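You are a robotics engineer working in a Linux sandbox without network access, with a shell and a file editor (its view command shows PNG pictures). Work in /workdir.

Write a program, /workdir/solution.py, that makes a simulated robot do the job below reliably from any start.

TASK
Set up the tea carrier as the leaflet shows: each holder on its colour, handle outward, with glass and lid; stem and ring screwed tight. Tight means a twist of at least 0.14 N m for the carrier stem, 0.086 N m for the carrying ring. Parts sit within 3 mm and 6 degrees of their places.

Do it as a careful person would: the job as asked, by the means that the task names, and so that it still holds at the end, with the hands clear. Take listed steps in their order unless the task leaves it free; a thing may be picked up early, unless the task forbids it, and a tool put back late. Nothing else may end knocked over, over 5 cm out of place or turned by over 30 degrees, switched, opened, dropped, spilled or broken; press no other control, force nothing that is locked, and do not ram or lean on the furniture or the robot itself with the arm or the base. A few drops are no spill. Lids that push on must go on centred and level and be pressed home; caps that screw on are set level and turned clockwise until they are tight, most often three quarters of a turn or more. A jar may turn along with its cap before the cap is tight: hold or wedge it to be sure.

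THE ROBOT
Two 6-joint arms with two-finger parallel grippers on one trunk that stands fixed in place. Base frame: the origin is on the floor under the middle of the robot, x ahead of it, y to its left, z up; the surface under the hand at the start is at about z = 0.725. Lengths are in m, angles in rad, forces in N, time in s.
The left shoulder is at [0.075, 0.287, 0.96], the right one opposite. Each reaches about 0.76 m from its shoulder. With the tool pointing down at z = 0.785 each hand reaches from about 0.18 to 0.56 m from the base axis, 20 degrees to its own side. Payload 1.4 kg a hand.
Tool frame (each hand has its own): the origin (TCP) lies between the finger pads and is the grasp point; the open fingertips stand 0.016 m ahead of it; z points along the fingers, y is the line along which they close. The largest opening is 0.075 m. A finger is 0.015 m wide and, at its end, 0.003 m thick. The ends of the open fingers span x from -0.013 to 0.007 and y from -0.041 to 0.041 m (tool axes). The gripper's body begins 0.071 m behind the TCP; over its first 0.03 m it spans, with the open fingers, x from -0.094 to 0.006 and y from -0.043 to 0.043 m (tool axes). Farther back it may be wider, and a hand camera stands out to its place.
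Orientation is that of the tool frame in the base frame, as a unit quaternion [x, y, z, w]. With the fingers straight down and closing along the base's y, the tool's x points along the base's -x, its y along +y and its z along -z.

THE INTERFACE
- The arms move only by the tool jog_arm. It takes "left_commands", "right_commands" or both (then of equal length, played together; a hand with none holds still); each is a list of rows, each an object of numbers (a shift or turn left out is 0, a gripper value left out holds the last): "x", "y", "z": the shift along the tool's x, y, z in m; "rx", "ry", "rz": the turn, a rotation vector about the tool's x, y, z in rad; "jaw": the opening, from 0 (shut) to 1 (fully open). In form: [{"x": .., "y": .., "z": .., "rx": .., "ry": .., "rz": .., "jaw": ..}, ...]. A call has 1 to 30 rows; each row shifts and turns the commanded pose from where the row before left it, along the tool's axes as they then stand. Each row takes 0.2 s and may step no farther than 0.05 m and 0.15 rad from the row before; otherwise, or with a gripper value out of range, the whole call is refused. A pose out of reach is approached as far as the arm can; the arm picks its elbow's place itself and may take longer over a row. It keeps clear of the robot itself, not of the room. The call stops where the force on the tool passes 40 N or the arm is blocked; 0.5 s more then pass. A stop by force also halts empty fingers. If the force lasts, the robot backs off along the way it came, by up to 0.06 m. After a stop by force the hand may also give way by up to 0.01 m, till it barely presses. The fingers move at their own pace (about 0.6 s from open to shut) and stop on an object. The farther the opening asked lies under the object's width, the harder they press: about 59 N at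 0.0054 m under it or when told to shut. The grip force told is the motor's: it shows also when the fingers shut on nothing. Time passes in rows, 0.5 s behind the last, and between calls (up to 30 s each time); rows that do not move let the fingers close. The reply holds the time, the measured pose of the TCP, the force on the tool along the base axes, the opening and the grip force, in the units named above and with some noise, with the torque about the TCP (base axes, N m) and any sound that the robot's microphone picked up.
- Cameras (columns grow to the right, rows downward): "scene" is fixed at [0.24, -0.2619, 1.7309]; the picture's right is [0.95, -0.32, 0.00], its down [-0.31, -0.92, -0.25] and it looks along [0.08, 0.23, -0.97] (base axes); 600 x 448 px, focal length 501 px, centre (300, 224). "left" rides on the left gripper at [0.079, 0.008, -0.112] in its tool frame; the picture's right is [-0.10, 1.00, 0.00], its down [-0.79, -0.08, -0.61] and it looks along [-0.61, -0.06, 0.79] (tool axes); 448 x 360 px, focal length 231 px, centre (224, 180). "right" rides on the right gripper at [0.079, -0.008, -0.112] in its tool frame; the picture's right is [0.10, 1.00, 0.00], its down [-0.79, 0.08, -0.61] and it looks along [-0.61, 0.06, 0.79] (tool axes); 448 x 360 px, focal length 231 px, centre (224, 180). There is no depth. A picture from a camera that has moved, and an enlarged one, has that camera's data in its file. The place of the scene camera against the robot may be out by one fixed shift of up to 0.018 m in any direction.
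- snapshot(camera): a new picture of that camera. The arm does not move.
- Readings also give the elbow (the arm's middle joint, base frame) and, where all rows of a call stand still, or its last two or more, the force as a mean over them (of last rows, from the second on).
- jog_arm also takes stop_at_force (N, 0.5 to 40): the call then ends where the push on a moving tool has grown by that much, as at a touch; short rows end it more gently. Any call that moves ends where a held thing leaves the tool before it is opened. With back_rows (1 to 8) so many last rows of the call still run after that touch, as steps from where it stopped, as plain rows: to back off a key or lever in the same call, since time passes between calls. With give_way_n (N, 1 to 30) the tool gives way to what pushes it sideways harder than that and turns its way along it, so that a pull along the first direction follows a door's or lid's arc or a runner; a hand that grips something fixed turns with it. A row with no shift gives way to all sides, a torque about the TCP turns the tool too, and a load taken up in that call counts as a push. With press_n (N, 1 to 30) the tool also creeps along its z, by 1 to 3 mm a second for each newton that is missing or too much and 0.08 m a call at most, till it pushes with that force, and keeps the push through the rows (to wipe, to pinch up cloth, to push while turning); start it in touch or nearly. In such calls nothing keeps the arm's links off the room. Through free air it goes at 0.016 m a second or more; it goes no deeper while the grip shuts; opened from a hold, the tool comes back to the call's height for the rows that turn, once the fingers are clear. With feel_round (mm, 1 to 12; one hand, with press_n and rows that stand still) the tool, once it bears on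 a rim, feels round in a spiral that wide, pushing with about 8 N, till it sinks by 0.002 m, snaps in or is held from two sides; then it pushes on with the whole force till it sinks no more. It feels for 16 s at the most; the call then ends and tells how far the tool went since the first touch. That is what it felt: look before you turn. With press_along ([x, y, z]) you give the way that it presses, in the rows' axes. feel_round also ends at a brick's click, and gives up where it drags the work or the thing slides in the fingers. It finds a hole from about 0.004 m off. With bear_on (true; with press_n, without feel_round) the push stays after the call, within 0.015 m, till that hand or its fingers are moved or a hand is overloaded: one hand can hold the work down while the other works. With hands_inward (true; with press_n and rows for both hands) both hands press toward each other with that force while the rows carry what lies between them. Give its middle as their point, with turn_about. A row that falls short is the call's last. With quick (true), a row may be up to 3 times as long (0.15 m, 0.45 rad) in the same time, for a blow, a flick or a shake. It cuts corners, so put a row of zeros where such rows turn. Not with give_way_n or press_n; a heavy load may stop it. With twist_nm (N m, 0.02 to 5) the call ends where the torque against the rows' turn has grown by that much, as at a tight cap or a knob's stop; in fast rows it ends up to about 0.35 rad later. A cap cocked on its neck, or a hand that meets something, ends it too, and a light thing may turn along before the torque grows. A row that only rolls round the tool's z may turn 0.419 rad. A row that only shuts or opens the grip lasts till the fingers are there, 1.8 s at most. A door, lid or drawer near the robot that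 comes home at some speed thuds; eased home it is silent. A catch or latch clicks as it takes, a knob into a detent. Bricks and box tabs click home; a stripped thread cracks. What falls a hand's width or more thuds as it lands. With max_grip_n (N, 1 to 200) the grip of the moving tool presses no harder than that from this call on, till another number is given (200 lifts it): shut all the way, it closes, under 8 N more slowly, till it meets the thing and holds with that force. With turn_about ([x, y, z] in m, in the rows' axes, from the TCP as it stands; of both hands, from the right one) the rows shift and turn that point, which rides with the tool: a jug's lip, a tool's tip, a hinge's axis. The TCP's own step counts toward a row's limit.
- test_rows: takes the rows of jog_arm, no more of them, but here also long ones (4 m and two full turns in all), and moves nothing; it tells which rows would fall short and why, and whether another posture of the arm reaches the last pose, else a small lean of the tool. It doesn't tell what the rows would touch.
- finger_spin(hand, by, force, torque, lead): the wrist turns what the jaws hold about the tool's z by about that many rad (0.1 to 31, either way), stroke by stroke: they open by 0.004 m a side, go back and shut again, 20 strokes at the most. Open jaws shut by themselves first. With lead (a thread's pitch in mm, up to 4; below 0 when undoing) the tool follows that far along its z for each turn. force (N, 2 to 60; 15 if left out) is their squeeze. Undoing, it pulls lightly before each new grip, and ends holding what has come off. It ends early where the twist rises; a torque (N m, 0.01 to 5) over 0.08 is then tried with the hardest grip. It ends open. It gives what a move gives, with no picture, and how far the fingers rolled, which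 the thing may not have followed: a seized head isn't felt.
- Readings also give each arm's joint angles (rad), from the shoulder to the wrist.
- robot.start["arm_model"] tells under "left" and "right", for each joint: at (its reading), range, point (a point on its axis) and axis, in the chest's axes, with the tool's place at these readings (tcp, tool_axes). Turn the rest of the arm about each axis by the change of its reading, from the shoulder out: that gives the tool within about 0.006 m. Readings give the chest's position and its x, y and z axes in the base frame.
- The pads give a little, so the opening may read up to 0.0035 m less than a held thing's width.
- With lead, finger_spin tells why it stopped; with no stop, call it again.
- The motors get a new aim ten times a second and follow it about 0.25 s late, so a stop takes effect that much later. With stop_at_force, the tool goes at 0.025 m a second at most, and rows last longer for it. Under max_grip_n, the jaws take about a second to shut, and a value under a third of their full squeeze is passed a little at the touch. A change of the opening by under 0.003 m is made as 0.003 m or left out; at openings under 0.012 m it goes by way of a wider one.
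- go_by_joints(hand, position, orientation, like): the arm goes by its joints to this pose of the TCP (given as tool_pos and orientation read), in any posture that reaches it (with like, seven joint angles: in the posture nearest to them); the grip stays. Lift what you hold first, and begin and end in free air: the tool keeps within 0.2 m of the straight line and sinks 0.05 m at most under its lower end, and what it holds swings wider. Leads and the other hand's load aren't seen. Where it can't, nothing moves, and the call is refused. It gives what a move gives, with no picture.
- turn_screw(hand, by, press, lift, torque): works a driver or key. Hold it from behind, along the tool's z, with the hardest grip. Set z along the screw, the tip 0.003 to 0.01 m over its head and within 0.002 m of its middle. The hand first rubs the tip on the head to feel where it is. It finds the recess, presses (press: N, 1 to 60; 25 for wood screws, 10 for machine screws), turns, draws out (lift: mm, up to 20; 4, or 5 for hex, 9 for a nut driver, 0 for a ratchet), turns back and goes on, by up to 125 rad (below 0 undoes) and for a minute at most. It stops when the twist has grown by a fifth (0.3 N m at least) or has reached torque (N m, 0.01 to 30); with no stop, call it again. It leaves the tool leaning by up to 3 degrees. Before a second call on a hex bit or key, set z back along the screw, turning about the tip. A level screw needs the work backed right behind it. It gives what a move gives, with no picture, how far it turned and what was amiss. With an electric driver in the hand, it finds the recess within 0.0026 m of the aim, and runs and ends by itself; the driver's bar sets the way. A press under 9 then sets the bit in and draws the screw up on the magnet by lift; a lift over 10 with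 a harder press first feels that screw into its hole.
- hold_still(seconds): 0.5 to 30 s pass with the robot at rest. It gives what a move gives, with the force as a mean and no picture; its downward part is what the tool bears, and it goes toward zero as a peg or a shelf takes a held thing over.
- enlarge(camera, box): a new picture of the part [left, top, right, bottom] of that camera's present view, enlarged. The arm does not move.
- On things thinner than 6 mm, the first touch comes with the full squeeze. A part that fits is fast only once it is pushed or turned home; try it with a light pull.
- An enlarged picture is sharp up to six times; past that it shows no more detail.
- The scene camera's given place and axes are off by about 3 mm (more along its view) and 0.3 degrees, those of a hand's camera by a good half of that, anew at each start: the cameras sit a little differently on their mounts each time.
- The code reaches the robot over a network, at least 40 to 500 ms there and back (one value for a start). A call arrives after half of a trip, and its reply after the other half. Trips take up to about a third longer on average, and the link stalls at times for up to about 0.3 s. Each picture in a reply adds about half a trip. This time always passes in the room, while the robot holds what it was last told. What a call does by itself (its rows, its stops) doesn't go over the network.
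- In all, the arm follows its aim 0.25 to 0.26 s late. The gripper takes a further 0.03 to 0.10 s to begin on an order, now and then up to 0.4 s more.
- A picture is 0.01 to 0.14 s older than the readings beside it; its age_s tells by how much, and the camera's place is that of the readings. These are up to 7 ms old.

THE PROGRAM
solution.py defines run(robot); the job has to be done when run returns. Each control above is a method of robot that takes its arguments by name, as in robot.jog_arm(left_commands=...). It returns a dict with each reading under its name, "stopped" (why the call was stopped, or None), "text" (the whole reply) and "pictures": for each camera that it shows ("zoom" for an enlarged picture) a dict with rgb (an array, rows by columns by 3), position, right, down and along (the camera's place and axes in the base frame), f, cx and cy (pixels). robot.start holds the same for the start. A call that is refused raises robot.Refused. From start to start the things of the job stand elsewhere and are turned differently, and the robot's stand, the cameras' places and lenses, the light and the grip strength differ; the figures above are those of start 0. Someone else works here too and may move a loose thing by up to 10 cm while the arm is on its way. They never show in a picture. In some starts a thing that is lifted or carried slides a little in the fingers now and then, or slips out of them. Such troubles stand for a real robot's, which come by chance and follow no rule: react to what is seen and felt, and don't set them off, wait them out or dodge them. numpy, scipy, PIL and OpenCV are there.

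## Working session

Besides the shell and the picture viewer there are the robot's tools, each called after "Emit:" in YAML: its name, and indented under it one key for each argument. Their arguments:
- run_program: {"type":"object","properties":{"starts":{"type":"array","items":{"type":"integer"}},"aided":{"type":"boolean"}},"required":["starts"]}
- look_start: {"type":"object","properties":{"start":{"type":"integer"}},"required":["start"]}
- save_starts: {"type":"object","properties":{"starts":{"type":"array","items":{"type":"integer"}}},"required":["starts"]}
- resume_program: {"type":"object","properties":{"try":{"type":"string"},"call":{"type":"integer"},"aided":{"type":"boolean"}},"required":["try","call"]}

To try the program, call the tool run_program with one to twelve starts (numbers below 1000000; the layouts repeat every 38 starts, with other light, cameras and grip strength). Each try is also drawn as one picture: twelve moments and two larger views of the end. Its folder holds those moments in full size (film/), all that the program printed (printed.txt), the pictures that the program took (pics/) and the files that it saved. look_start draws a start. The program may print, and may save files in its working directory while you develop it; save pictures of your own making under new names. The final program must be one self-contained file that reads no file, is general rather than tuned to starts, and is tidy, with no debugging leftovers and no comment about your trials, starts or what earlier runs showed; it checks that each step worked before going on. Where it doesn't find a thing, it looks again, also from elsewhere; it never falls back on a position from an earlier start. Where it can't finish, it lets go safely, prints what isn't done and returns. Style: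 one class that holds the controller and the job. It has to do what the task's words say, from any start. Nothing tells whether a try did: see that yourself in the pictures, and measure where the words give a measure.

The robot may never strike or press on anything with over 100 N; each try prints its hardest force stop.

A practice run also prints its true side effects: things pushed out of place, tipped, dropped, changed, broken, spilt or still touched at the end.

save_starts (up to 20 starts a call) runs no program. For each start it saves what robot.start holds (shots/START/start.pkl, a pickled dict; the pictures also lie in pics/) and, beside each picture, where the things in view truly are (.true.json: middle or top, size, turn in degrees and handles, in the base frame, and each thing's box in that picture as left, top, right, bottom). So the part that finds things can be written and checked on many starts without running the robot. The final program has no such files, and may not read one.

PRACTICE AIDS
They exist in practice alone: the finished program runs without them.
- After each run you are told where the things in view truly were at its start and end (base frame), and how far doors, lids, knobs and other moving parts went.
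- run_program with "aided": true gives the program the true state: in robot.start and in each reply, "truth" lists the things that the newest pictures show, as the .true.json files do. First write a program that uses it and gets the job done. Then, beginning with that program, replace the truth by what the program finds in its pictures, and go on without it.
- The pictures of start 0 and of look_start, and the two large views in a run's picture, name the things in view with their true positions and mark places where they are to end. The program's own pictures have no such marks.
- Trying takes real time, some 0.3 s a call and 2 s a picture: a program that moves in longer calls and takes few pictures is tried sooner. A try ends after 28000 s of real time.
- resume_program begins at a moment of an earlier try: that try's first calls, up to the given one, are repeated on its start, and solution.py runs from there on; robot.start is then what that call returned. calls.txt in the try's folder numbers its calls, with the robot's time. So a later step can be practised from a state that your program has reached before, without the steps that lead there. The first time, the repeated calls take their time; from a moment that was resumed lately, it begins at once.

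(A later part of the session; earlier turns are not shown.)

```bash
cd /workdir; cat src/f_moving.py src/g_survey.py
```

```text
    # ------------------------------------------------------------ moving

    def true_joints(self, arm, tool=None):
        """The arm's true joint angles, now or for tool poses."""
        if tool is None:
            return arm.joints + arm.terms @ self.state[arm.slot]
        return joints_for(inv(self.pose(arm.parent)) @ tool)

    def tool_at(self, arm, joints):
        return self.pose(arm.parent) @ links(joints)[..., -1, :, :]

    def limits(self, arm):
        offsets = self.state[arm.slot][:6]
        return np.maximum(JOINT_LOW + offsets, JOINT_LOW - [1, 1, 0.1, 1, 1, 1]) + 0.035, JOINT_HIGH + offsets - 0.035

    def slack(self, arm, joints):
        """How far the joints are within their limits."""
        low, high = self.limits(arm)
        return np.minimum(joints - low, high - joints).min(-1)

    def obstacles(self, *but):
        """The solids of all known things that no hand holds."""
        left_out = [id(thing) for thing in but + tuple(arm.held for arm in self.arms)]
        return [Item(pose=pose @ solid.pose, half=solid.half) for thing in self.known() if id(thing) not in left_out
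                for pose in [self.pose(thing)] for solid in SOLIDS[thing.kind]]

    def clearance(self, arm, joints, opening, obstacles, load=None):
        """Least gap between the arm, with its load, and the table or the obstacles, for each row of joints."""
        chain = self.pose(arm.parent) @ links(joints)
        balls = gripper_balls(opening)
        if load is not None:
            points = moved(self.pose(load, arm), surface_points(SOLIDS[load.kind]))
            balls = np.vstack([balls, np.c_[points, np.zeros(len(points))]])
        points = moved(chain[:, -1], balls[:, :3])
        heights = points[..., 2] - TABLE + 0.012 * (balls[:, 3] == 0)
        gaps = np.minimum(distance_to(obstacles + STAND, points), heights) - balls[:, 3]
        forearm = np.linspace(chain[:, 2, :3, 3], chain[:, 3, :3, 3], 7, axis=1)
        return np.minimum(gaps.min(1), distance_to(obstacles, forearm).min(1) - 0.045)

    def jog(self, arm, path, opening=None, still=1, **options):
        """Takes the arm through rows of true joint angles. Returns why it stopped, if it did."""
        aims = []
        for joints in path:
            read = joints - arm.terms @ self.state[arm.slot]
            aims.append(arm.parent.pose @ links(joints - self.error_terms(arm, read) @ self.state[arm.slot])[-1])
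        rows = []
        for start, end in zip([arm.reading] + aims, aims):
            step = change_between(np.eye(4), inv(start) @ end)
            count = int(max(norm(step[:3]) / 0.048, norm(step[3:]) / 0.145)) + 1
            rows += [dict(zip(("x", "y", "z", "rx", "ry", "rz"), (step / count).tolist())) for _ in range(count)]
        rows += [{"x": 0.0} for _ in range(still)]
        if opening is not None:
            rows[0]["jaw"] = float(np.clip(opening / WIDEST, 0, 1))
        for first in range(0, len(rows), 30):
            self.note(self.robot.jog_arm(**{arm.name + "_commands": rows[first:first + 30]}, **options))
            if self.reply["stopped"]:
                break
        return self.reply["stopped"]

    def move(self, arm, path, **options):
        if self.jog(arm, path, **options):
            raise RuntimeError("the %s arm was stopped: %s" % (arm.name, self.reply["stopped"]))

    def line(self, arm, goal, step=0.015):
        """Joint rows along the straight line from where the tool is to the goal."""
        start = self.pose(arm)
        change = change_between(start, goal)
        count = int(max(norm(change[:3]) / step, norm(change[3:]) / 0.1)) + 1
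        return self.true_joints(arm, np.array([nudged(start, change * (k + 1) / count) for k in range(count)]))

    def through(self, arm, stations):
        """Joint rows that pass the stations, evenly and with short steps of the tool."""
        rows = []
        for start, end in zip(stations, stations[1:]):
            tools = self.tool_at(arm, np.linspace(start, end, 5))
            length = norm(np.diff(tools[:, :3, 3], axis=0), axis=1).sum()
            rows += list(np.linspace(start, end, int(max(length / 0.025, abs(end - start).max() / 0.11)) + 2)[1:])
        return np.array(rows)

    def route(self, arm, goal):
        """A free way to the goal's joint angles: up, across and down, and bent at random where that will not do."""
        start, obstacles = self.true_joints(arm), self.obstacles()
        ends = np.array([start, goal])
        least = min(self.clearance(arm, ends, arm.opening, obstacles, arm.held).min() - 2 * MM, 0.012)

        def judged(stations):
            stations = np.clip(stations, *self.limits(arm))
            rows = self.through(arm, [start, *stations, goal])
            gaps = self.clearance(arm, np.vstack([rows, (rows[1:] + rows[:-1]) / 2]), arm.opening, obstacles, arm.held)
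            cost = (np.maximum(0.025 - gaps, 0) ** 2).sum() * 1e4 + 3e3 * max(least - gaps.min(), 0) + 0.05 * len(rows)
            return Item(stations=stations, rows=rows, cost=cost, gap=gaps.min())

        tools = self.tool_at(arm, ends)
        heights, ways = self.clearance_below(arm, tools), []
        if heights.min() > 0.1 or norm(tools[0, :2, 3] - tools[1, :2, 3]) < 0.04:
            ways.append(np.array([(start + goal) / 2]))
        for back, height in product((0, 0.06, 0.14), (0.07, 0.1, 0.13, 0.2, 0.25)):
            raised = shift(np.outer(np.maximum(height - heights, 0), UP)) @ tools
            ways.append(self.true_joints(arm, np.r_[raised, shift(-back * heading(ends[:, 0])) @ raised][[0, 2, 3, 1]]))
        best = judged(ways[0])
        for count in range(1, 500):
            if best.gap > least:
                break
            bend = self.random.normal(0, 0.15, best.stations.shape) * (self.random.random(best.stations.shape) < 0.15)
            best = min(best, judged(ways[count] if count < len(ways) else best.stations + bend), key=lambda way: way.cost)
        if count > len(ways): self.say("ROUTE", count, best.gap, least) #DEV
        if best.gap < min(least, 3 * MM):
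            raise RuntimeError("no free way for the %s arm" % arm.name)
        return best.rows

    def clearance_below(self, arm, tools):
        """Height over the table of the lowest point of the gripper and its load."""
        points = gripper_balls(arm.opening)
        lowest = (moved(tools, points[:, :3])[..., 2] - points[:, 3]).min(-1)
        if arm.held:
            load = moved(self.pose(arm.held, arm), surface_points(SOLIDS[arm.held.kind]))
            lowest = np.minimum(lowest, moved(tools, load)[..., 2].min(-1))
        return lowest - TABLE

    def travel(self, arm, goal, opening=0.0):
        """Goes to the goal's joint angles, once the other arm is out of the way. An empty hand opens that far."""
        for other in self.arms:
            if other is not arm:
                self.park(other)
        arm.parked = False
        if not arm.held and abs(arm.opening - opening) > 3 * MM:
            self.jog(arm, [], opening)
        self.move(arm, self.route(arm, goal))

    def park(self, arm):
        if not arm.parked:
            outward = np.sign(SHOULDERS[arm.name][1]) * 0.9
            rest = shift(SHOULDERS[arm.name] + 0.25 * heading(outward) + 0.06 * UP) @ pointing(outward, 0)
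            self.jog(arm, self.route(arm, self.true_joints(arm, rest)), still=0)
            arm.parked = True

    def vantages(self, arm, point, distances, lowest=0.1):
        """Postures from which the camera sees the point past the fingers, with the view's slant and length."""
        toward = bearing(point - SHOULDERS[arm.name])
        yaw, tilt, distance = np.array(list(product(toward + np.linspace(-1.8, 1.8, 13), np.arange(-0.45, 1, 0.15), distances))).T
        tools = pointing(yaw, tilt)
        sight = tools[:, :3, :3] @ SIGHT
        tools = shift(point - distance[:, None] * sight) @ tools @ shift(-arm.camera.pose[:3, 3])
        joints = self.true_joints(arm, tools)
        keep = (self.slack(arm, joints) > 0.05) & (self.clearance_below(arm, tools) > lowest)
        if keep.any():
            keep[keep] = self.clearance(arm, joints[keep], arm.opening, self.obstacles(), arm.held) > 0.025
        return Item(joints=joints[keep], tools=tools[keep], sight=sight[keep], slant=np.arccos(-sight[keep, 2]), distance=distance[keep])

    def look_at(self, arm, point, breadth):
        """A view, from where the arm is, that shows about that breadth round the point."""
        whole = Item(pose=self.pose(arm.camera), f=arm.lens.f, centre=arm.lens.centre)
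        pixels = project(whole, point + breadth / 2 * np.r_[np.eye(3), -np.eye(3)])
        zoom = min((arm.lens.size / np.ptp(pixels, axis=0)).min(), 6)
        return self.picture(arm, (pixels.min(0) + pixels.max(0)) / 2, zoom)

    # ------------------------------------------------------------ finding things

    def overview(self, arm, point):
        """A view from high above of the table round the point."""
        options = self.vantages(arm, point, (0.33, 0.38, 0.43, 0.5), lowest=0.22)
        cost = options.slant + 0.3 * abs(options.joints[:, 5]) + 3 * options.distance + 99 * (options.tools[:, 0, 3] > 0.5)
        if not len(cost) or cost.min() > 99:
            return None
        self.travel(arm, options.joints[cost.argmin()])
        whole = Item(pose=self.pose(arm.camera), f=arm.lens.f, centre=arm.lens.centre)
        return self.picture(arm, project(whole, point), 2)

    def find_tray(self, arm):
        """Finds the tray by its red, green and blue sockets, and corrects the arm's estimate on it."""
        spots = [(0.4, 0), (0.28, 0), (0.52, 0), (0.4, -0.2), (0.4, 0.2), (0.25, -0.2), (0.25, 0.2)]
        for x, y in ([self.pose(self.tray)[:2, 3]] if self.tray.found else []) + spots:
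            view = self.overview(arm, np.array([x, y, TABLE]))
            pose = view and tray_by_colour(view)
            if pose is None:
                continue
            saved = self.state.copy(), self.covariance.copy()
            if not self.tray.found:
                self.reset(self.tray, None, pose, spreads(30, 0.2, 0.1, 10))
            self.suggest(self.tray, arm.camera, pose, spreads(4, 20, 10, 4))
            view.pose = self.pose(arm.camera)
            if self.match(view, [self.tray], ROUGH):
                self.tray.found = True
                return
            self.state, self.covariance = saved
        raise RuntimeError("the tray was not found")

    def calibrate(self, arm):
        """Looks at the tray from postures as different as can be."""
        visited, good = [self.true_joints(arm)], 0
        while good < 7:
            if len(visited) > 14:
                raise RuntimeError("the %s camera does not show the tray" % arm.name)
            middle = self.pose(self.tray)[:3, 3]
            options = self.vantages(arm, middle, (0.3, 0.34, 0.4), lowest=0.21)
            apart = norm((options.joints[:, None] - visited) * [2, 1, 1, 1, 2, 0.6], axis=2).min(1)
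            apart -= 2 * np.maximum(apart - 0.4 - 0.4 * good, 0) + 9 * (options.tools[:, 0, 3] > 0.5) + 9 * (options.slant > 0.8)
            visited.append(options.joints[apart.argmax()])
            self.travel(arm, visited[-1])
            good += len(self.match(self.look_at(arm, middle, 0.25), [self.tray], ROUGH))

    def survey(self):
        """Looks over the whole table for the parts that are not on the tray, each time from other places."""
        parts = [part for kind in LOOKS for part in self.parts if part.kind == kind and part.parent is not self.tray]
        aside, views = 0.04 * min(self.surveys, 1) * heading(2.4 * self.surveys) + TABLE * UP, []
        self.surveys += 1
        for arm in self.arms:
            for k, y in enumerate(np.sign(SHOULDERS[arm.name][1]) * np.array([0.085, 0.285, 0.485])):
                views += [self.overview(arm, aside + [x, y, 0]) for x in (0.22, 0.39, 0.56, 0.73)[::(-1) ** k]]
        views, low, high = [view for view in views if view], np.array([0.1, -0.6]), np.array([0.86, 0.6])
        if not self.leaflet.found:
            foot = leaflet_foot(from_above(views, low, high, 0)[0], low, self.pose(self.tray)[:3, 3])
            if foot is not None:
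                self.leaflet.pose, self.leaflet.found = foot, True
        self.recognise(views, parts, low, high)

    def evidence(self, views, part, poses):
        """The one of several poses close together at which the views show the part best, and how well they do."""
        self.reset(part, None, poses[0], np.zeros(6))
        total, count = np.zeros(len(poses)), np.full(len(poses), 30)
        corners = moved(poses[0], surface_points(SOLIDS[part.kind]))
        for view in views:
            if sample(view.free, project(view, corners)).mean() > 0.25:
                screens, scale = self.screens(view, part), view.f / norm(poses[0][:3, 3] - view.pose[:3, 3])
                for k, pose in enumerate(poses):
                    edges = edges_in_view(view, part.kind, pose, screens)
                    if len(edges.points) >= 15:
                        total[k] += len(edges.points) * best_offset(view, *pixels_of(view, edges, pose), MM * scale)[1]
                        count[k] += len(edges.points)
        best = np.argmax(total - 0.3 * count)
        return poses[best], total[best] / count[best]

    def recognise(self, views, parts, low, high):
        """Looks for the parts in the views, between two corners on the table, where no other thing stands."""
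        for part in parts:
            part.found = False
        self.block.found &= self.stem.found
        levels = {}
        for part in parts:
            look = LOOKS[part.kind]
            levels = {z: levels.get(z) or from_above(views, low, high, z * MM) for z in {z for _, z in look.circles}}
            radius, height, paint = look.coat
            coat = cv2.filter2D(painted(levels[height][0], paint or part.colour), -1, circle_kernel(radius)[0])
            score = sum(circle_score(levels[z][1], r) for r, z in look.circles) / len(look.circles) * np.minimum(0.2 + 1.3 * coat, 1)
            taken = distance_to(self.obstacles(), level_grid(low, high, 4 * MM, 5 * MM)) < 0.012
            score[cv2.resize(taken.astype(np.uint8), None, fx=4, fy=4)[:score.shape[0], :score.shape[1]] > 0] = 0
            best = Item(merit=0.0)
            for cell in peaks(score, 4, 12):
                if score[cell[::-1]] > max(0.15, 0.7 * score.max()):
                    poses = shift(np.r_[low + MM * np.array(cell), TABLE]) @ ATTITUDES.get(part.kind, TURNS[:1])
                    pose, shown = self.evidence(views, part, poses)
                    merit = (2 * shown + score[cell[::-1]]) / 3
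                    self.say(part.name, cell, score[cell[::-1]], merit) #DEV
                    if merit > best.merit:
                        best = Item(merit=merit, pose=pose)
            part.found, part.merit = best.merit > LEAST_MERIT[part.kind], best.merit
            if part.found:
                self.reset(part, None, best.pose, spreads(3, 0.3, 0.3, 4) + spreads(0, 2, 3, 0) * (part.kind in ("stem", "ring")))
                self.footings.append(best.pose[:2, 3])
                if part is self.stem:
                    self.block.pose, self.block.found = shift(np.r_[moved(best.pose, 0.035 * UP)[:2], TABLE]), True
```

```bash
cd /workdir; cat src/h_handling.py src/i_job.py src/z_end.py
```

```text
    # ------------------------------------------------------------ planning grasps

    def grasp_costs(self, arm, part, tools, opening, top):
        """How awkward each tool pose is, from there up by top; inf where the arm can't reach or has no room."""
        joints = self.true_joints(arm, shift(np.outer([0, top / 2, top], UP))[:, None, None] @ tools)
        slack = self.slack(arm, joints).min(0)
        gap = np.zeros(slack.shape)
        if (slack > 0).any():
            gaps = self.clearance(arm, joints[:, slack > 0].reshape(-1, 6), opening, self.obstacles(part))
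            gap[slack > 0] = gaps.reshape(3, -1).min(0)
        cost = (np.maximum(0.015 - gap, 0) / 0.005) ** 2 + (np.maximum(0.2 - slack, 0) / 0.1) ** 2
        return np.where(gap > 3 * MM, cost + joints[0, ..., 4] ** 2 + 0.2 * joints[0, ..., 5] ** 2, np.inf)

    def seat_costs(self, arm, part):
        """How awkward each grasp is at the part's seat: by its turn there, by yaw and by tilt."""
        grip = GRIPS[part.kind]
        tools = self.pose(self.tray) @ part.seat @ spin(2, YAWS)[:, None] @ grip.poses[0]
        costs = self.grasp_costs(arm, part, tools, grip.loose, max(grip.depth + 0.02, RISE))
        if part.kind in THREADS:
            costs = costs[CLOCKWISE[:10]].mean(0)
        costs = costs[TURNED]
        if part.kind == "holder":
            costs[1:] = np.inf
        if part.kind == "ring":
            costs[:, 1:] = np.inf
        return costs

    def free_spots(self, part):
        """Places on the table, between those where things have stood, with room for the part."""
        grid = level_grid((0.25, -0.4), (0.58, 0.41), 0.035, 0).reshape(-1, 3)
        grid = grid[Delaunay(self.footings).find_simplex(grid[:, :2]) >= 0]
        room = distance_to(self.obstacles(part), grid[:, None] + np.outer([0.01, 0.04], UP)).min(1)
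        return shift(grid[(room > 0.05) & (norm(grid - self.pose(part)[:3, 3], axis=1) > 0.04)])

    def moves(self, part, relayed):
        """Ways to move a part on: straight to its seat, or else to free spots from which a grasp leads there."""
        grip, moves = GRIPS[part.kind], []
        picks = [self.grasp_costs(arm, part, self.pose(part) @ grip.poses, grip.wide, RISE) + grip.costs for arm in self.arms]
        seats = [self.seat_costs(arm, part) for arm in self.arms]
        for spot in self.free_spots(part) if relayed else [None]:
            places = seats
            if relayed:
                places = [self.grasp_costs(arm, part, spot @ grip.rest @ grip.poses, grip.wide, RISE)[TURNED] for arm in self.arms]
                onward = np.min([(place + grip.costs + seat.min(0)).min((1, 2)) for place, seat in zip(places, seats)], 0)
                places = [place + 4 + onward[:, None, None] for place in places]
            for arm, pick, place in zip(self.arms, picks, places):
                total = pick + place
                turn, yaw, tilt = np.unravel_index(total.argmin(), total.shape)
                moves.append(Item(cost=total.min(), part=part, arm=arm, grasp=grip.poses[yaw, tilt], spot=spot, turn=spin(2, YAWS[turn])))
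        return moves

    def plan(self, parts):
        """The easiest move for any of the parts."""
        moves = [move for part in parts for move in self.moves(part, False)]
        for part in parts:
            if min(move.cost for move in moves) > 9 and part is not self.stem:
                moves += self.moves(part, True)
        return min(moves, key=lambda move: move.cost)

    # ------------------------------------------------------------ picking and placing

    def settle(self, arm, frame, goal, near):
        """Brings the tool or its load down to a pose in free air.

        The joints stick and slip in small moves, so each correction is a hop that makes all of them slide."""
        ends = self.true_joints(arm, shift([0 * UP, 0.016 * UP]) @ goal @ self.pose(arm, frame))
        hop = ends[1] - ends[0]
        more = np.copysign(np.maximum(LEAST_SLIDE - abs(hop), 0), hop)
        shares = np.array([0.5, 1, 0.83, 0.67, 0.5, 0.33, 0.17, 0])
        for count in range(9):
            now = self.pose(frame)
            aim = nudged(now, change_between(now, goal) * (1 if count < 2 else 0.6))
            path = self.true_joints(arm, aim @ self.pose(arm, frame)) + np.outer(shares, hop) + np.outer(np.maximum(2 * shares - 1, 0), more)
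            self.move(arm, path[int(now[2, 3] - goal[2, 3] > 0.008):])
            miss = change_between(self.pose(frame), goal)
            self.say("  miss", miss * [1e3, 1e3, 1e3, 57, 57, 57]) #DEV
            if norm(miss[:2]) < near + 0.08 * MM * count and abs(miss[2]) < 2 * MM and norm(miss[3:]) < 1.2 * DEGREE:
                return
        if norm(miss[:3]) > 4 * MM:
            raise RuntimeError("the %s hand does not get to its place" % arm.name)

    def sink(self, arm, frame, goal, height=0.0):
        """Lowers the tool or its load toward that height over a pose. Returns the height that it got to."""
        self.move(arm, self.line(arm, shift(height * UP) @ goal @ self.pose(arm, frame), 4 * MM))
        self.say("  sink", height, change_between(goal, self.pose(frame)) * [1e3, 1e3, 1e3, 57, 57, 57], self.reply[arm.name + "_wrist_force"]) #DEV
        return (self.pose(frame) - goal)[2, 3]

    def rise(self, arm, height):
        self.move(arm, self.line(arm, shift(height * UP) @ self.pose(arm), 8 * MM))

    def view_of(self, arm, *things, more=()):
        """A view that shows the things, and more points, as large as can be."""
        points = np.vstack([moved(self.pose(thing), surface_points(SOLIDS[thing.kind])) for thing in things] + list(more))
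        pixels = project(Item(pose=self.pose(arm.camera), f=arm.lens.f, centre=arm.lens.centre), points)
        zoom = min((arm.lens.size / (np.ptp(pixels, axis=0) + 24)).min(), 4)
        return self.picture(arm, (pixels.min(0) + pixels.max(0)) / 2, zoom)

    def watch(self, arm, part):
        """Looks at a part that stands on its own."""
        if not self.follow(self.view_of(arm, part), [part], part, spreads(6, 0, 0, 10)):
            raise RuntimeError("the %s is not where it was" % part.name)

    def watch_load(self, arm, view):
        if not self.follow(view, [arm.held], arm.grip, np.r_[3 * MM, 0, 3 * MM, 0.02, 0.1, 0.05], 0.22):
            raise RuntimeError("the %s does not show in the hand" % arm.held.name)

    def watch_tray(self, view):
        things = [thing for thing in self.known() if thing is self.tray or thing.parent is self.tray]
        if not self.follow(view, things, self.tray, spreads(5, 0, 0, 3)):
            raise RuntimeError("the tray is not where it was")

    def grasp(self, arm, part, force=25):
        """Shuts the fingers on a part, which from then on rides on the hand."""
        grip, standing = GRIPS[part.kind], self.pose(part)
        self.jog(arm, [], 0.0, max_grip_n=force)
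        self.say("  opening", arm.opening, self.reply[arm.name + "_grip_force"]) #DEV
        if not -4.5 * MM < arm.opening - grip.width < 3 * MM:
            raise RuntimeError("the fingers missed the %s" % part.name)
        between = inv(self.pose(arm)) @ standing @ shift(grip.height * UP)
        axis = between[:3, grip.axis]
        between = nudged(between, np.r_[0, -between[1, 3], 0, np.cross(axis, unit(axis * [1, 0, 1]))])
        self.reset(arm.grip, arm, between, np.r_[2 * MM, 0.2 * MM, 2 * MM, 0.012, 0.05, 0.012])
        self.covariance[arm.grip.slot, arm.grip.slot][3:, 3:] += np.outer(axis, axis) * (3 * DEGREE) ** 2
        self.reset(part, arm.grip, shift(-grip.height * UP), np.zeros(6))
        self.suggest(part, None, standing, spreads(3, 0.3, 2, 10))
        arm.held = part

    def release(self, arm, parent, opening):
        """Eases off and opens the fingers. The part from then on rides on the parent."""
        part = arm.held
        self.reset(part, parent, self.pose(part, parent), spreads(1, 1, 1.5, 2))
        self.rise(arm, 0.7 * GRIPS[part.kind].press)
        arm.held = None
        self.jog(arm, [], opening)

    def pick(self, arm, part, grasp):
        grip = GRIPS[part.kind]
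        self.travel(arm, self.true_joints(arm, shift(RISE * UP) @ self.pose(part) @ grasp), grip.wide)
        self.watch(arm, part)
        self.picture(arm) #DEV
        self.settle(arm, arm, shift(grip.hover * UP) @ self.pose(part) @ grasp, 1.2 * MM)
        self.watch(arm, part)
        self.move(arm, self.line(arm, self.pose(part) @ grasp, 4 * MM))
        self.say("  at", change_between(self.pose(part) @ grasp, self.pose(arm)) * [1e3, 1e3, 1e3, 57, 57, 57]) #DEV
        self.grasp(arm, part)
        self.rise(arm, RISE)
        self.watch_load(arm, self.view_of(arm, part))

    def bring(self, arm, part, seat):
        """Takes the held part to just over the way into its seat, a pose on the tray."""
        depth = GRIPS[part.kind].depth
        self.travel(arm, self.true_joints(arm, self.pose(self.tray) @ shift((depth + 0.02) * UP) @ seat @ self.pose(arm, part)))
        for height, near in ((7 * MM, 9 * MM), (3 * MM, 0.5 * MM)):
            around = moved(self.pose(self.tray) @ seat, 0.04 * heading(YAWS) + (depth - 0.015) * UP)
            view = self.view_of(arm, part, more=[around])
            self.watch_load(arm, view)
            self.watch_tray(view)
            self.settle(arm, part, self.pose(self.tray) @ shift((depth + height) * UP) @ seat, near)

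    def insert(self, arm, part, seat):
        """Sets the held part on its seat. If it catches on the way, it is lifted and aimed anew."""
        grip = GRIPS[part.kind]
        for _ in range(4):
            self.bring(arm, part, seat)
            goal = self.pose(self.tray) @ seat
            if grip.depth < 0.012 or self.sink(arm, part, goal, grip.depth - 9 * MM) < grip.depth - 3 * MM:
                if self.sink(arm, part, goal, -grip.press) < grip.proud:
                    if part.kind in THREADS: #DEV
                        view = self.view_of(arm, part, more=[moved(goal, 0.04 * heading(YAWS) - 0.01 * UP)]); self.watch_load(arm, view); self.watch_tray(view); self.say("SEATED", brief(inv(seat) @ self.pose(part, self.tray))) #DEV
                    return
            self.rise(arm, grip.depth + 0.02 - (self.pose(part) - goal)[2, 3])
        raise RuntimeError("the %s does not go into its place" % part.name)

    def set_down(self, arm, part, spot):
        """Sets the held part on a free spot of the table."""
        goal = spot @ GRIPS[part.kind].rest
        self.travel(arm, self.true_joints(arm, shift(0.025 * UP) @ goal @ self.pose(arm, part)))
        self.sink(arm, part, goal, 8 * MM)
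        self.sink(arm, part, goal, -GRIPS[part.kind].press)
        self.release(arm, None, GRIPS[part.kind].loose)
        self.reset(part, None, shift((self.pose(part) - goal)[:3, 3] * [1, 1, 0]) @ goal, spreads(2, 0.3, 0.3, 4))
        self.rise(arm, RISE)
        self.watch(arm, part)

    # ------------------------------------------------------------ screwing

    def stroke(self, arm, part, running):
        """Turns the gripped part clockwise in steps, as far as the arm can. Returns whether it got tight.

        The list running gathers the twists that were read so far."""
        tray, obstacles, turned, twist = self.pose(self.tray), self.obstacles(part), 0, 0
        while turned < 175:
            step = 20 if twist < 0.08 else 10
            path = self.true_joints(arm, tray @ spin(2, np.linspace(0, -step, 4)[1:] * DEGREE) @ self.pose(arm, self.tray))
            if self.slack(arm, path).min() < 0 or self.clearance(arm, path, arm.opening, obstacles).min() < 3 * MM:
                break
            if self.jog(arm, path):
                self.say("STOP", self.reply["stopped"]) #DEV
                self.jog(arm, [], 0.0)
                break
            self.say("  twist", self.reply[arm.name + "_moment"], self.reply[arm.name + "_wrist_force"], round(arm.opening * 1e3, 1), self.pose(arm, self.tray)[:3, 3] * 1e3) #DEV
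            idle = np.median(running)
            running.append(self.twist(arm, 1))
            turned, twist = turned + step, running[-1] - idle
            if twist > 0.7 * THREADS[part.kind].twist and self.twist(arm, 4) - idle > THREADS[part.kind].twist:
                return True
        return False

    def twist(self, arm, count):
        """The mean of several readings of the torque that resists a clockwise turn."""
        readings = [self.reply[arm.name + "_moment"][2]]
        while len(readings) < count:
            self.jog(arm, [])
            readings.append(self.reply[arm.name + "_moment"][2])
        if count > 1: self.say("READINGS", readings) #DEV
        return np.mean(readings)

    def reach_back(self, arm, part):
        """Swings the open hand round the part to the grasp that allows the longest stroke."""
        grip, pose = THREADS[part.kind].grip, self.pose(part)
        costs = self.grasp_costs(arm, part, pose @ grip.poses, grip.wide, RISE)
        total = np.minimum(np.maximum.accumulate(costs[CLOCKWISE]), 9).mean(0) + costs + grip.costs
        if total.min() == np.inf:
            raise RuntimeError("the %s hand has no room to turn the %s" % (arm.name, part.name))
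        ends = np.array([self.pose(arm, part), grip.poses.reshape(-1, 4, 4)[total.argmin()]])
        outward = bearing(moved(inv(pose), np.array(SHOULDERS[arm.name]))) + np.pi
        yaws = outward + wrap(bearing(ends[:, :3, 1]) - np.pi / 2 - outward)
        start, end = spin(2, -yaws) @ ends
        change = np.r_[change_between(start, end), yaws[1] - yaws[0]]
        shares = np.linspace(0, 1, int(norm(change[3:]) / 0.13) + 3)[1:]
        tools = [pose @ spin(2, yaws[0] + share * change[6]) @ nudged(start, share * change[:6]) for share in shares]
        self.move(arm, self.true_joints(arm, np.array(tools)))
        self.say("  back", np.degrees(yaws - outward), np.degrees(np.arccos(-end[2, 2])), change_between(tools[-1], self.pose(arm)) * [1e3, 1e3, 1e3, 57, 57, 57]) #DEV

    def screw(self, arm, part):
        """Screws the held part, which sits on its thread, tight. Ends with the hand open."""
        wide, running = THREADS[part.kind].grip.wide, [0.0, self.twist(arm, 1)]
        for count in range(40):
            tight = self.stroke(arm, part, running)
            yaw = bearing(self.pose(arm, self.tray)[:3, 1]) + np.pi / 2 * (arm.opening < 0.012)
            if arm.held:
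                self.release(arm, self.tray, wide)
            else:
                self.jog(arm, [], wide)
            self.reset(part, self.tray, shift(self.pose(part, self.tray)[2, 3] * UP) @ spin(2, yaw), spreads(0.3, 1, 1, 8))
            self.watch_tray(self.view_of(arm, part))
            self.say("STROKE", count, part.name, round(part.support, 2), brief(self.pose(part, self.tray)), brief(self.pose(self.tray))) #DEV
            if tight:
                return
            self.reach_back(arm, part)
            self.jog(arm, [], 0.0, max_grip_n=60)
            if arm.opening < 2 * MM:
                raise RuntimeError("the %s is off its thread" % part.name)
            self.rise(arm, -2 * MM)
        raise RuntimeError("the %s does not get tight" % part.name)

    # ------------------------------------------------------------ the steps of the leaflet

    def misfit(self, part):
        """How far a part on the tray is from its seat, as a share of what is allowed."""
        pose = inv(part.seat) @ self.pose(part, self.tray)
        turn = change_between(np.eye(4), pose if part.kind == "holder" else aligned(pose[:3, 2]))[3:]
        return max(norm(pose[:3, 3]) / (3 * MM), norm(turn) / (6 * DEGREE))

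    def carry_out(self, move):
        arm, part = move.arm, move.part
        self.say("PLAN", part.name, arm.name, move.cost, move.spot is None, np.degrees(np.arccos(-(GRIPS[part.kind].rest @ move.grasp)[2, 2]))) #DEV
        if move.cost == np.inf:
            raise RuntimeError("no hand can bring the %s to its place" % part.name)
        self.pick(arm, part, move.grasp)
        if move.spot is not None:
            self.set_down(arm, part, move.spot @ move.turn)
            return
        if part.kind in THREADS:
            self.insert(arm, part, shift(THREADS[part.kind].start * UP) @ part.seat @ move.turn)
            self.screw(arm, part)
        else:
            self.insert(arm, part, part.seat @ move.turn)
            self.release(arm, self.tray, GRIPS[part.kind].loose)
            part.pose[2, 3] = part.seat[2, 3]
        self.rise(arm, RISE)
        self.watch_tray(self.view_of(arm, part))
        self.say("PLACED", part.name, round(part.support, 2), brief(inv(part.seat @ move.turn) @ self.pose(part, self.tray))) #DEV
        part.done = part.support > 0 and (part.kind in THREADS or self.misfit(part) < 0.7)

    def let_go(self):
        """Sets down what a hand still holds, and takes the hands up."""
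        for arm in self.arms:
            part = arm.held
            if part and arm.opening > GRIPS[part.kind].width - 6 * MM:
                grasp = self.pose(arm, part)
                spots = (self.free_spots(part)[:, None] @ spin(2, YAWS))
                costs = self.grasp_costs(arm, part, spots @ GRIPS[part.kind].rest @ grasp, GRIPS[part.kind].loose, RISE)
                self.rise(arm, RISE)
                self.set_down(arm, part, spots.reshape(-1, 4, 4)[costs.argmin()])
            elif part:
                self.reset(part, None, np.eye(4), np.zeros(6))
                arm.held, part.found = None, False
            elif not arm.parked:
                self.jog(arm, [], min(arm.opening + 8 * MM, WIDEST))
                self.jog(arm, self.line(arm, shift(RISE * UP) @ self.pose(arm)))

    def complete(self, parts):
        """Does one step of the leaflet. After a mishap it lets go, looks at everything anew and goes on."""
        mishaps = 0
        for _ in range(4 * len(parts) + 6):
            todo = [part for part in parts if not part.done]
            if not todo:
                return
            try:
                if not all(part.found for part in todo):
                    raise RuntimeError("a %s is missing" % todo[0].kind)
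                self.carry_out(self.plan(todo))
            except (RuntimeError, self.robot.Refused) as mishap:
                print("Mishap:", mishap)
                self.say("MISHAP", mishap) #DEV
                mishaps += 1
                if mishaps > 2:
                    break
                lost = [self.pose(arm)[:3, 3] * [1, 1, 0] + TABLE * UP for arm in self.arms if arm.held and arm.opening < 3 * MM or "left the tool" in str(mishap) and arm.held] #DEV
                self.say("WHERE", [(arm.opening, brief(self.pose(arm.held))) for arm in self.arms if arm.held]) #DEV
                self.let_go()
                if lost: self.inspect_dev(lost[0]) #DEV
                self.find_tray(self.arms[0])
                self.survey()
        raise RuntimeError("the step with the %s could not be finished" % parts[0].kind)

    def run(self):
        try:
            if not self.surveys: #DEV
                for arm in self.arms:
                    self.find_tray(arm)
                    self.calibrate(arm)
                self.survey()
            for kind in SEAT_HEIGHTS:
                self.checkpoint(kind) #DEV
                self.complete([part for part in self.parts if part.kind == kind])
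        except (RuntimeError, self.robot.Refused) as mishap:
            print("Stopped:", mishap)
        self.let_go()
        for arm in self.arms:
            self.park(arm)
        print("Not done:", ", ".join(part.name for part in self.parts if not part.done) or "nothing")

def run(robot):
    TeaCarrierJob(robot).run()
```

```bash
cd /workdir; cat dev/wrap.py dev/build.py dev/ed.py dev/mm.py dev/sum.py dev/brieflog.py; ls runs
```

```text
"""Development wrapper: logs, overlays, checkpoints."""
import sys,pickle,time,os,traceback
sys.path[:0]=['/workdir']
import tea
from tea import *
np.set_printoptions(precision=2,suppress=True,linewidth=200)
class Counter:
    def __init__(s,robot,n=0): s.robot=robot;s.n=n;s.start=robot.start;s.Refused=robot.Refused
    def __getattr__(s,name):
        f=getattr(s.robot,name)
        def call(**k):
            r=f(**k);s.n+=1;return r
        return call
def overlay(J,view,things,k=2):
    im=cv2.resize(view.rgb,None,fx=k,fy=k,interpolation=cv2.INTER_CUBIC)
    for th in things:
        tr=J.trace(view,th)
        if len(tr.points):
            for u in (project(view,moved(J.pose(th),tr.points))+.5)*k-.5:
                cv2.circle(im,tuple((u*16).round().astype(int)),12,(0,255,255) if th.support else (255,0,255),-1,cv2.LINE_AA,4)
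    return im
def brief(T): return '%s %s'%(np.round((T[:3,3])*1000,1),np.round(np.degrees(Rotation.from_matrix(T[:3,:3]).as_rotvec()),1))
tea.brief=brief
class Dev(TeaCarrierJob):
    depth=0;n=0;keep=True
    def say(s,*a):
        with open('log.txt','a') as f: print('%d t%.0f'%(s.robot.n,s.reply['t']),*a,file=f)
    def make_view(s,arm,picture):
        v=super().make_view(arm,picture);v.rgb=np.asarray(picture['rgb']);v.picture={k:x for k,x in picture.items()};v.call=s.robot.n
        if s.keep:
            os.makedirs('views',exist_ok=True);pic=dict(v.picture);pic['rgb']=cv2.imencode('.png',v.rgb)[1]
            d=s.frozen();d['covariance']=d['covariance'].astype(np.float32)
            pickle.dump((d,s.arms.index(arm) if 0 else arm.name,pic),open('views/%04d.pkl'%v.call,'wb'))
        return v
    def frozen(s):
        d={k:v for k,v in s.__dict__.items() if k not in('robot','views')};d['reply']={k:v for k,v in s.reply.items() if k not in('pictures','truth','arm_model')};return d
    def match(s,view,things,*a,**k):
        if s.depth: return super().match(view,things,*a,**k)
        pre=[s.pose(t,view.arm.camera) for t in things];s.depth=1
        try: seen=super().match(view,things,*a,**k)
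        finally: s.depth=0
        s.say('match',view.call,' '.join('%s:%.2f %s'%(t.kind,t.support,np.round(view.pose[:3,:3]@(s.pose(t,view.arm.camera)-p)[:3,3]*1000,1)) for t,p in zip(things,pre)))
        if s.keep:
            os.makedirs('over',exist_ok=True);im=overlay(s,view,things);cv2.imwrite('over/%04d.jpg'%view.call,im[...,::-1],[1,85])
        return seen
    def follow(s,view,things,frame,spread,*aa):
        pre=[s.pose(t,view.arm.camera) for t in things];s.depth=1;log=[];m=s.match
        def spy(*a,**k):
            s.depth+=1;r=m(*a,**k);s.depth-=1
            if s.depth==1: log.append(round(sum(t.support*len(t.points) for t in r)))
            return r
        s.match=spy;t0=time.process_time()
        try: seen=super().follow(view,things,frame,spread,*aa)
        finally: s.depth=0;del s.match
        s.say('follow',view.call,log,'%.1fs'%(time.process_time()-t0),' '.join('%s:%.2f %s'%(t.kind,t.support,np.round(view.pose[:3,:3]@(s.pose(t,view.arm.camera)-p)[:3,3]*1000,1)) for t,p in zip(things,pre) if t.support or len(things)==1))
        if s.keep:
            view.drawn=getattr(view,'drawn',[])+list(things)
            os.makedirs('over',exist_ok=True);im=overlay(s,view,view.drawn);cv2.imwrite('over/%04d.jpg'%view.call,im[...,::-1],[1,85])
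        return seen
    def checkpoint(s,name):
        d=s.frozen();d['calls']=s.robot.n;pickle.dump(d,open('cp_%s.pkl'%name,'wb'));s.say('CHECKPOINT',name)
    @classmethod
    def thaw(cls,d,robot=None):
        if isinstance(d,str):
            f=d;d=pickle.load(open(d,'rb'))
            if isinstance(d,tuple): d=d[0];d['calls']=int(f[-8:-4])
        J=cls.__new__(cls);J.__dict__.update(d);J.covariance=J.covariance.astype(float);J.random=np.random.default_rng(0)
        J.robot=Counter(robot,d['calls']) if robot else Item(n=0)
        if robot and 'left_tool_pos' in robot.start: J.note(robot.start)
        if not robot: J.keep=False;J.say=lambda *a:print(*a)
        return J
def load_view(path,cls=Dev):
    d,name,pic=pickle.load(open(path,'rb'));J=cls.thaw(d);pic['rgb']=cv2.imdecode(pic['rgb'],1)
    return J,J.make_view([a for a in J.arms if a.name==name][0],pic)
def inspect_dev(J,p):
    arm=J.arms[int(p[1]<0)];o=J.vantages(arm,p,(.28,.33),lowest=.16);seen=[]
    for k in range(3):
        sc=-o.slant*.8+(np.min([norm(o.sight-s,axis=1) for s in seen],0) if seen else 0)
        i=sc.argmax();seen.append(o.sight[i]);J.travel(arm,o.joints[i]);v=J.look_at(arm,p,.22);J.say('DROPVIEW',v.call)
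Dev.inspect_dev=inspect_dev
import glob
open('/workdir/tea.py','w').write(''.join(open(f).read() for f in sorted(glob.glob('/workdir/src/*.py'))))
def sub(p,a,b):
    p='/workdir/src/'+p;s=open(p).read();assert s.count(a)==1,(p,s.count(a),a);open(p,'w').write(s.replace(a,b))
def swap(p,a,b,new):
    "replace from marker a up to (not including) marker b"
    p='/workdir/src/'+p;s=open(p).read();i=s.index(a);j=s.index(b,i+1) if b else len(s);open(p,'w').write(s[:i]+new+s[j:])
"montage over runs: cols scale RUN:call ..."
import sys,glob,os
sys.path.insert(0,'/workdir/dev')
from wrap import *
from lib import montage
ims=[];lab=[]
for a in sys.argv[3:]:
    r,n=a.split(':');run=glob.glob('/workdir/runs/%s'%r.replace('_','_start'))[0];raw=n.startswith('r');n=n.lstrip('r');lo,hi=(n.split('-')*2)[:2]
    for n in range(int(lo),int(hi)+1):
        f='%s/over/%04d.jpg'%(run,n);g='%s/views/%04d.pkl'%(run,n)
        if os.path.exists(f) and not raw: ims.append(cv2.imread(f)[...,::-1])
        elif os.path.exists(g): ims.append(cv2.resize(cv2.imdecode(pickle.load(open(g,'rb'))[2]['rgb'],1),None,fx=2,fy=2,interpolation=cv2.INTER_CUBIC))
        else: continue
        lab.append('%s:%d'%(r,n))
montage(ims,'/workdir/dev/m.png',int(sys.argv[1]),float(sys.argv[2])/2,lab)
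import sys,glob,re
import numpy as np
for run in sorted(glob.glob('/workdir/runs/%s*'%sys.argv[1]),key=lambda r:int(r.split('start')[-1])):
    L=[re.sub(' +',' ',l.strip()).replace('[ ','[') for l in open(run+'/log.txt')];o=[];st=None
    for l in L:
        w=l.split()
        if len(w)<3: continue
        if w[2]=='PLAN': cur='%s/%s %s%s'%(w[3],w[6][0] if w[4]=='for' else '',w[-4][0],'' if w[-2]=='True' else '>');n=0
        if w[2]=='PLAN' and w[-2]!='True': o.append('%s relay %s'%(w[0],cur))
        if w[2]=='MISHAP': o.append('%s [%s] %s'%(w[0],cur,l.split('MISHAP')[1][:60]))
        if w[2]=='WHERE' and '(' in l: o.append(l.split('WHERE')[1])
        if w[2] in('ROUTE','STOP','SEATED','NOTE'): o.append(l[:110])
        if w[2]=='STROKE': st=l
        if w[2]=='READINGS': o.append(l.split('READINGS')[1])
        if w[2]=='PLACED' and w[3] in('stem','ring'): o.append('%s %s strokes z%s'%(w[3],st.split()[3],st.split('[')[1].split()[2]))
    print(run[14:],' | '.join(o),'\n')
import sys,glob,re
import numpy as np
for run in sorted(glob.glob('/workdir/runs/%s*'%sys.argv[1])):
    print(run[14:]);o='';n=0
    for l in open(run+'/log.txt'):
        l=re.sub(' +',' ',l.strip()).replace('[ ','[');w=l.split()
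        if len(w)<3: continue
        if w[2]=='PLAN': o='%s %s %s c%.1f t%.0f%s'%(w[0],w[3],w[-4][0],float(w[-3]),float(w[-1]),'' if w[-2]=='True' else ' RELAY');n=0
        elif w[2]=='miss': n+=1;last=l
        elif w[2]=='at': o+=' at(%d)%s'%(n,np.round([float(x) for x in l.split('[')[1].split()[:3]],1));n=0
        elif w[2]=='opening': o+=' o%.1f'%(float(w[3])*1e3)
        elif w[2]=='sink': o+=' s%s%s F%s'%('(%d)'%n if n else '',np.round([float(x) for x in l.split('[')[1].split()[:3]],1),l.split(',')[-1].strip(' ]'));n=0
        elif w[2]=='PLACED': print(re.sub(' +',' ',o+' => '+l.split(' ',4)[4]).replace('[ ','['));o=''
        elif w[2].isupper(): print(o,l[:200]);o=''
002_start1
003_start2
004_start2
005_start9
006_start10
007_start9
008_start10
009_start10
010_start0
011_start1
011_start11
011_start12
011_start13
011_start14
011_start19
011_start2
011_start7
011_start9
012_start0
013_start0
014_start0
015_start0
016_start0
017_start0
018_start0
019_start0
020_start0
021_start0
022_start0
023_start0
024_start0
025_start1
025_start2
025_start3
025_start4
026_start10
026_start11
026_start13
026_start14
026_start15
026_start5
026_start6
026_start7
026_start8
026_start9
```

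View /workdir/start0/pics/000_scene.png

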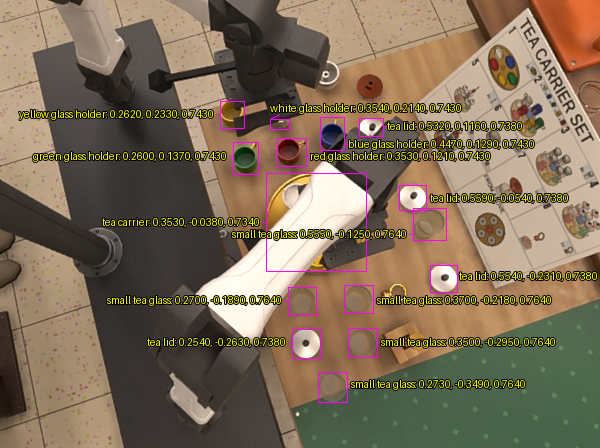

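```bash
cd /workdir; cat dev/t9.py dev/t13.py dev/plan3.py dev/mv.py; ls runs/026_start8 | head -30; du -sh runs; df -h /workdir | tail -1
```

```text
from wrap import *
import glob
run,idx=sys.argv[1],int(sys.argv[2])
for f in sorted(glob.glob('/workdir/runs/%s/views/*.pkl'%run))[38:]:
    if int(f[-8:-4])>int(sys.argv[3]): break
    J,v=load_view(f);p=J.parts[idx];J.say=lambda *a:0
    if p.parent is not J.tray: continue
    tr=J.trace(v,p);hp=tr.points[:,0]>.027
    if hp.sum()<12: continue
    J.watch_tray(v) if 1 else 0
    best=[]
    for a in np.arange(-10,10.1,1):
        P=J.pose(p)@spin(2,a*DEGREE);e=Item(points=tr.points[hp],tangents=tr.tangents[hp]);px,n=pixels_of(v,e,P)
        best.append((sample(v.edges,px)*doubled(n)).sum(-1).mean())
    print(f[-8:-4],hp.sum(),'%d:%.2f'%(np.argmax(best)-10,max(best)),end=' | ')
from exp import *
import tea,glob,re
J,v=load_view('/workdir/runs/026_start10/views/0308.pkl');p=J.parts[7];print(brief(J.pose(p)))
tea.LEAST_SUPPORT['glass']=0.05
J.follow(v,[p],p,spreads(6,0,0,10));print(p.support,brief(J.pose(p)))
cv2.imwrite('m.png',np.hstack([overlay(J,v,[p]),cv2.resize(v.rgb,None,fx=2,fy=2)])[...,::-1])
S={}
for run in sorted(glob.glob('/workdir/runs/02[56]*')):
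    M={};n0=None
    for l in open(run+'/log.txt'):
        m=re.match(r'(\d+) t\d+ ([a-z]+)( for the \w+ place)? \((\d+), (\d+)\) (\S+) (\S+)',l)
        if m and (n0 is None or m[1]==n0): n0=m[1];M.setdefault((m[2],m[3]),[]).append((float(m[7]),int(m[4]),int(m[5])))
        m=re.match(r'\d+ t\d+ follow \d+ \S+ \S+ \S+ (\w+):(\S+) \[[^]]*\]$',l.strip())
        if m: S.setdefault((run[14:],m[1]),[]).append(float(m[2]))
    print(run[14:],' '.join('%s%.0f'%(k[0][0] if k[0]!='cover' else 'c',100*max(x)[0]) for k,x in M.items()),'| glass sup',np.sort([x for x in S.get((run[14:],'glass'),[0]) if x])[:3])
from sv import *
def scene(s):
    start=pickle.load(open('/workdir/shots/%d/start.pkl'%s,'rb'));J=Dev(Item(start=start,n=0));J.keep=False;J.say=lambda *a:0;T={}
    for c in ('scene','left','right'):
        for t in json.load(open(f'/workdir/shots/{s}/pics/000_{c}.true.json'))['things']: T[(t['name'],tuple(t['centre']))]=t
    for t in T.values():
        k=t['name'].split()[-1];P=shift(t['centre'][:2]+[TABLE])@spin(2,np.radians(t['yaw']))
        if k=='carrier': th=J.tray;P=P@spin(2,-np.pi/2)
        else:
            th=[p for p in J.parts if p.kind==k and not p.found and (k!='holder' or p.colour==t['name'].split()[0])][0];P=P@shift((-.0087*(k=='holder'),0,0));J.footings.append(P[:2,3])
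        th.pose,th.found=P,True
    return J
def through(J,kinds=('holder','glass','lid')):
    o=[]
    for kind in kinds:
        for k in range(9):
            todo=[p for p in J.parts if p.kind==kind and p.found and p.parent is None]
            if not todo: break
            m=J.plan(todo)
            if m.cost==np.inf: o.append('%s:INF%s'%(kind,[J.pose(p)[:2,3].round(3) for p in todo]));break
            g=GRIPS[kind].rest@m.grasp
            if m.cost>4 or m.spot is not None: o.append('%s:%s%.0f/%.0f%s'%(kind[0],m.arm.name[0],np.degrees(np.arctan2(g[:2,2]@np.cross(g[:3,1],UP)[:2],-g[2,2])),m.cost,'' if m.spot is None else '>'))
            if m.spot is None: J.reset(m.part,J.tray,m.part.seat@m.turn,np.zeros(6))
            else: J.reset(m.part,None,m.spot@m.turn@GRIPS[kind].rest,np.zeros(6))
    return ' '.join(o)
if __name__=='__main__':
  for s in range(20):
    J=scene(s);t0=time.time();o=through(J);print(s,'%.0fs'%(time.time()-t0),'minx %.3f'%min(f[0] for f in J.footings),o,flush=True)
import sys,glob,os
sys.path.insert(0,'/workdir/dev')
from wrap import *
from lib import montage
run=glob.glob('/workdir/runs/%s*'%sys.argv[1])[0];cols=int(sys.argv[2]);scale=float(sys.argv[3]);ims=[];lab=[]
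for a in sys.argv[4:]:
    raw=a.startswith('r');a=a.lstrip('r');lo,hi=(a.split('-')*2)[:2]
    for n in range(int(lo),int(hi)+1):
        f='%s/over/%04d.jpg'%(run,n);g='%s/views/%04d.pkl'%(run,n)
        if os.path.exists(f) and not raw: ims.append(cv2.imread(f)[...,::-1])
        elif os.path.exists(g): ims.append(cv2.resize(cv2.imdecode(pickle.load(open(g,'rb'))[2]['rgb'],1),None,fx=2,fy=2,interpolation=cv2.INTER_CUBIC))
        else: continue
        lab.append(n)
montage(ims,'/workdir/dev/m.png',cols,scale/2,lab)
calls.txt
cp_bowl.pkl
cp_cover.pkl
cp_glass.pkl
cp_holder.pkl
cp_lid.pkl
cp_ring.pkl
cp_stem.pkl
film
film.png
log.txt
over
pics
printed.txt
solution.py
views
2.6G	runs
/dev/vda        252G  4.0G   78G   5% /
```

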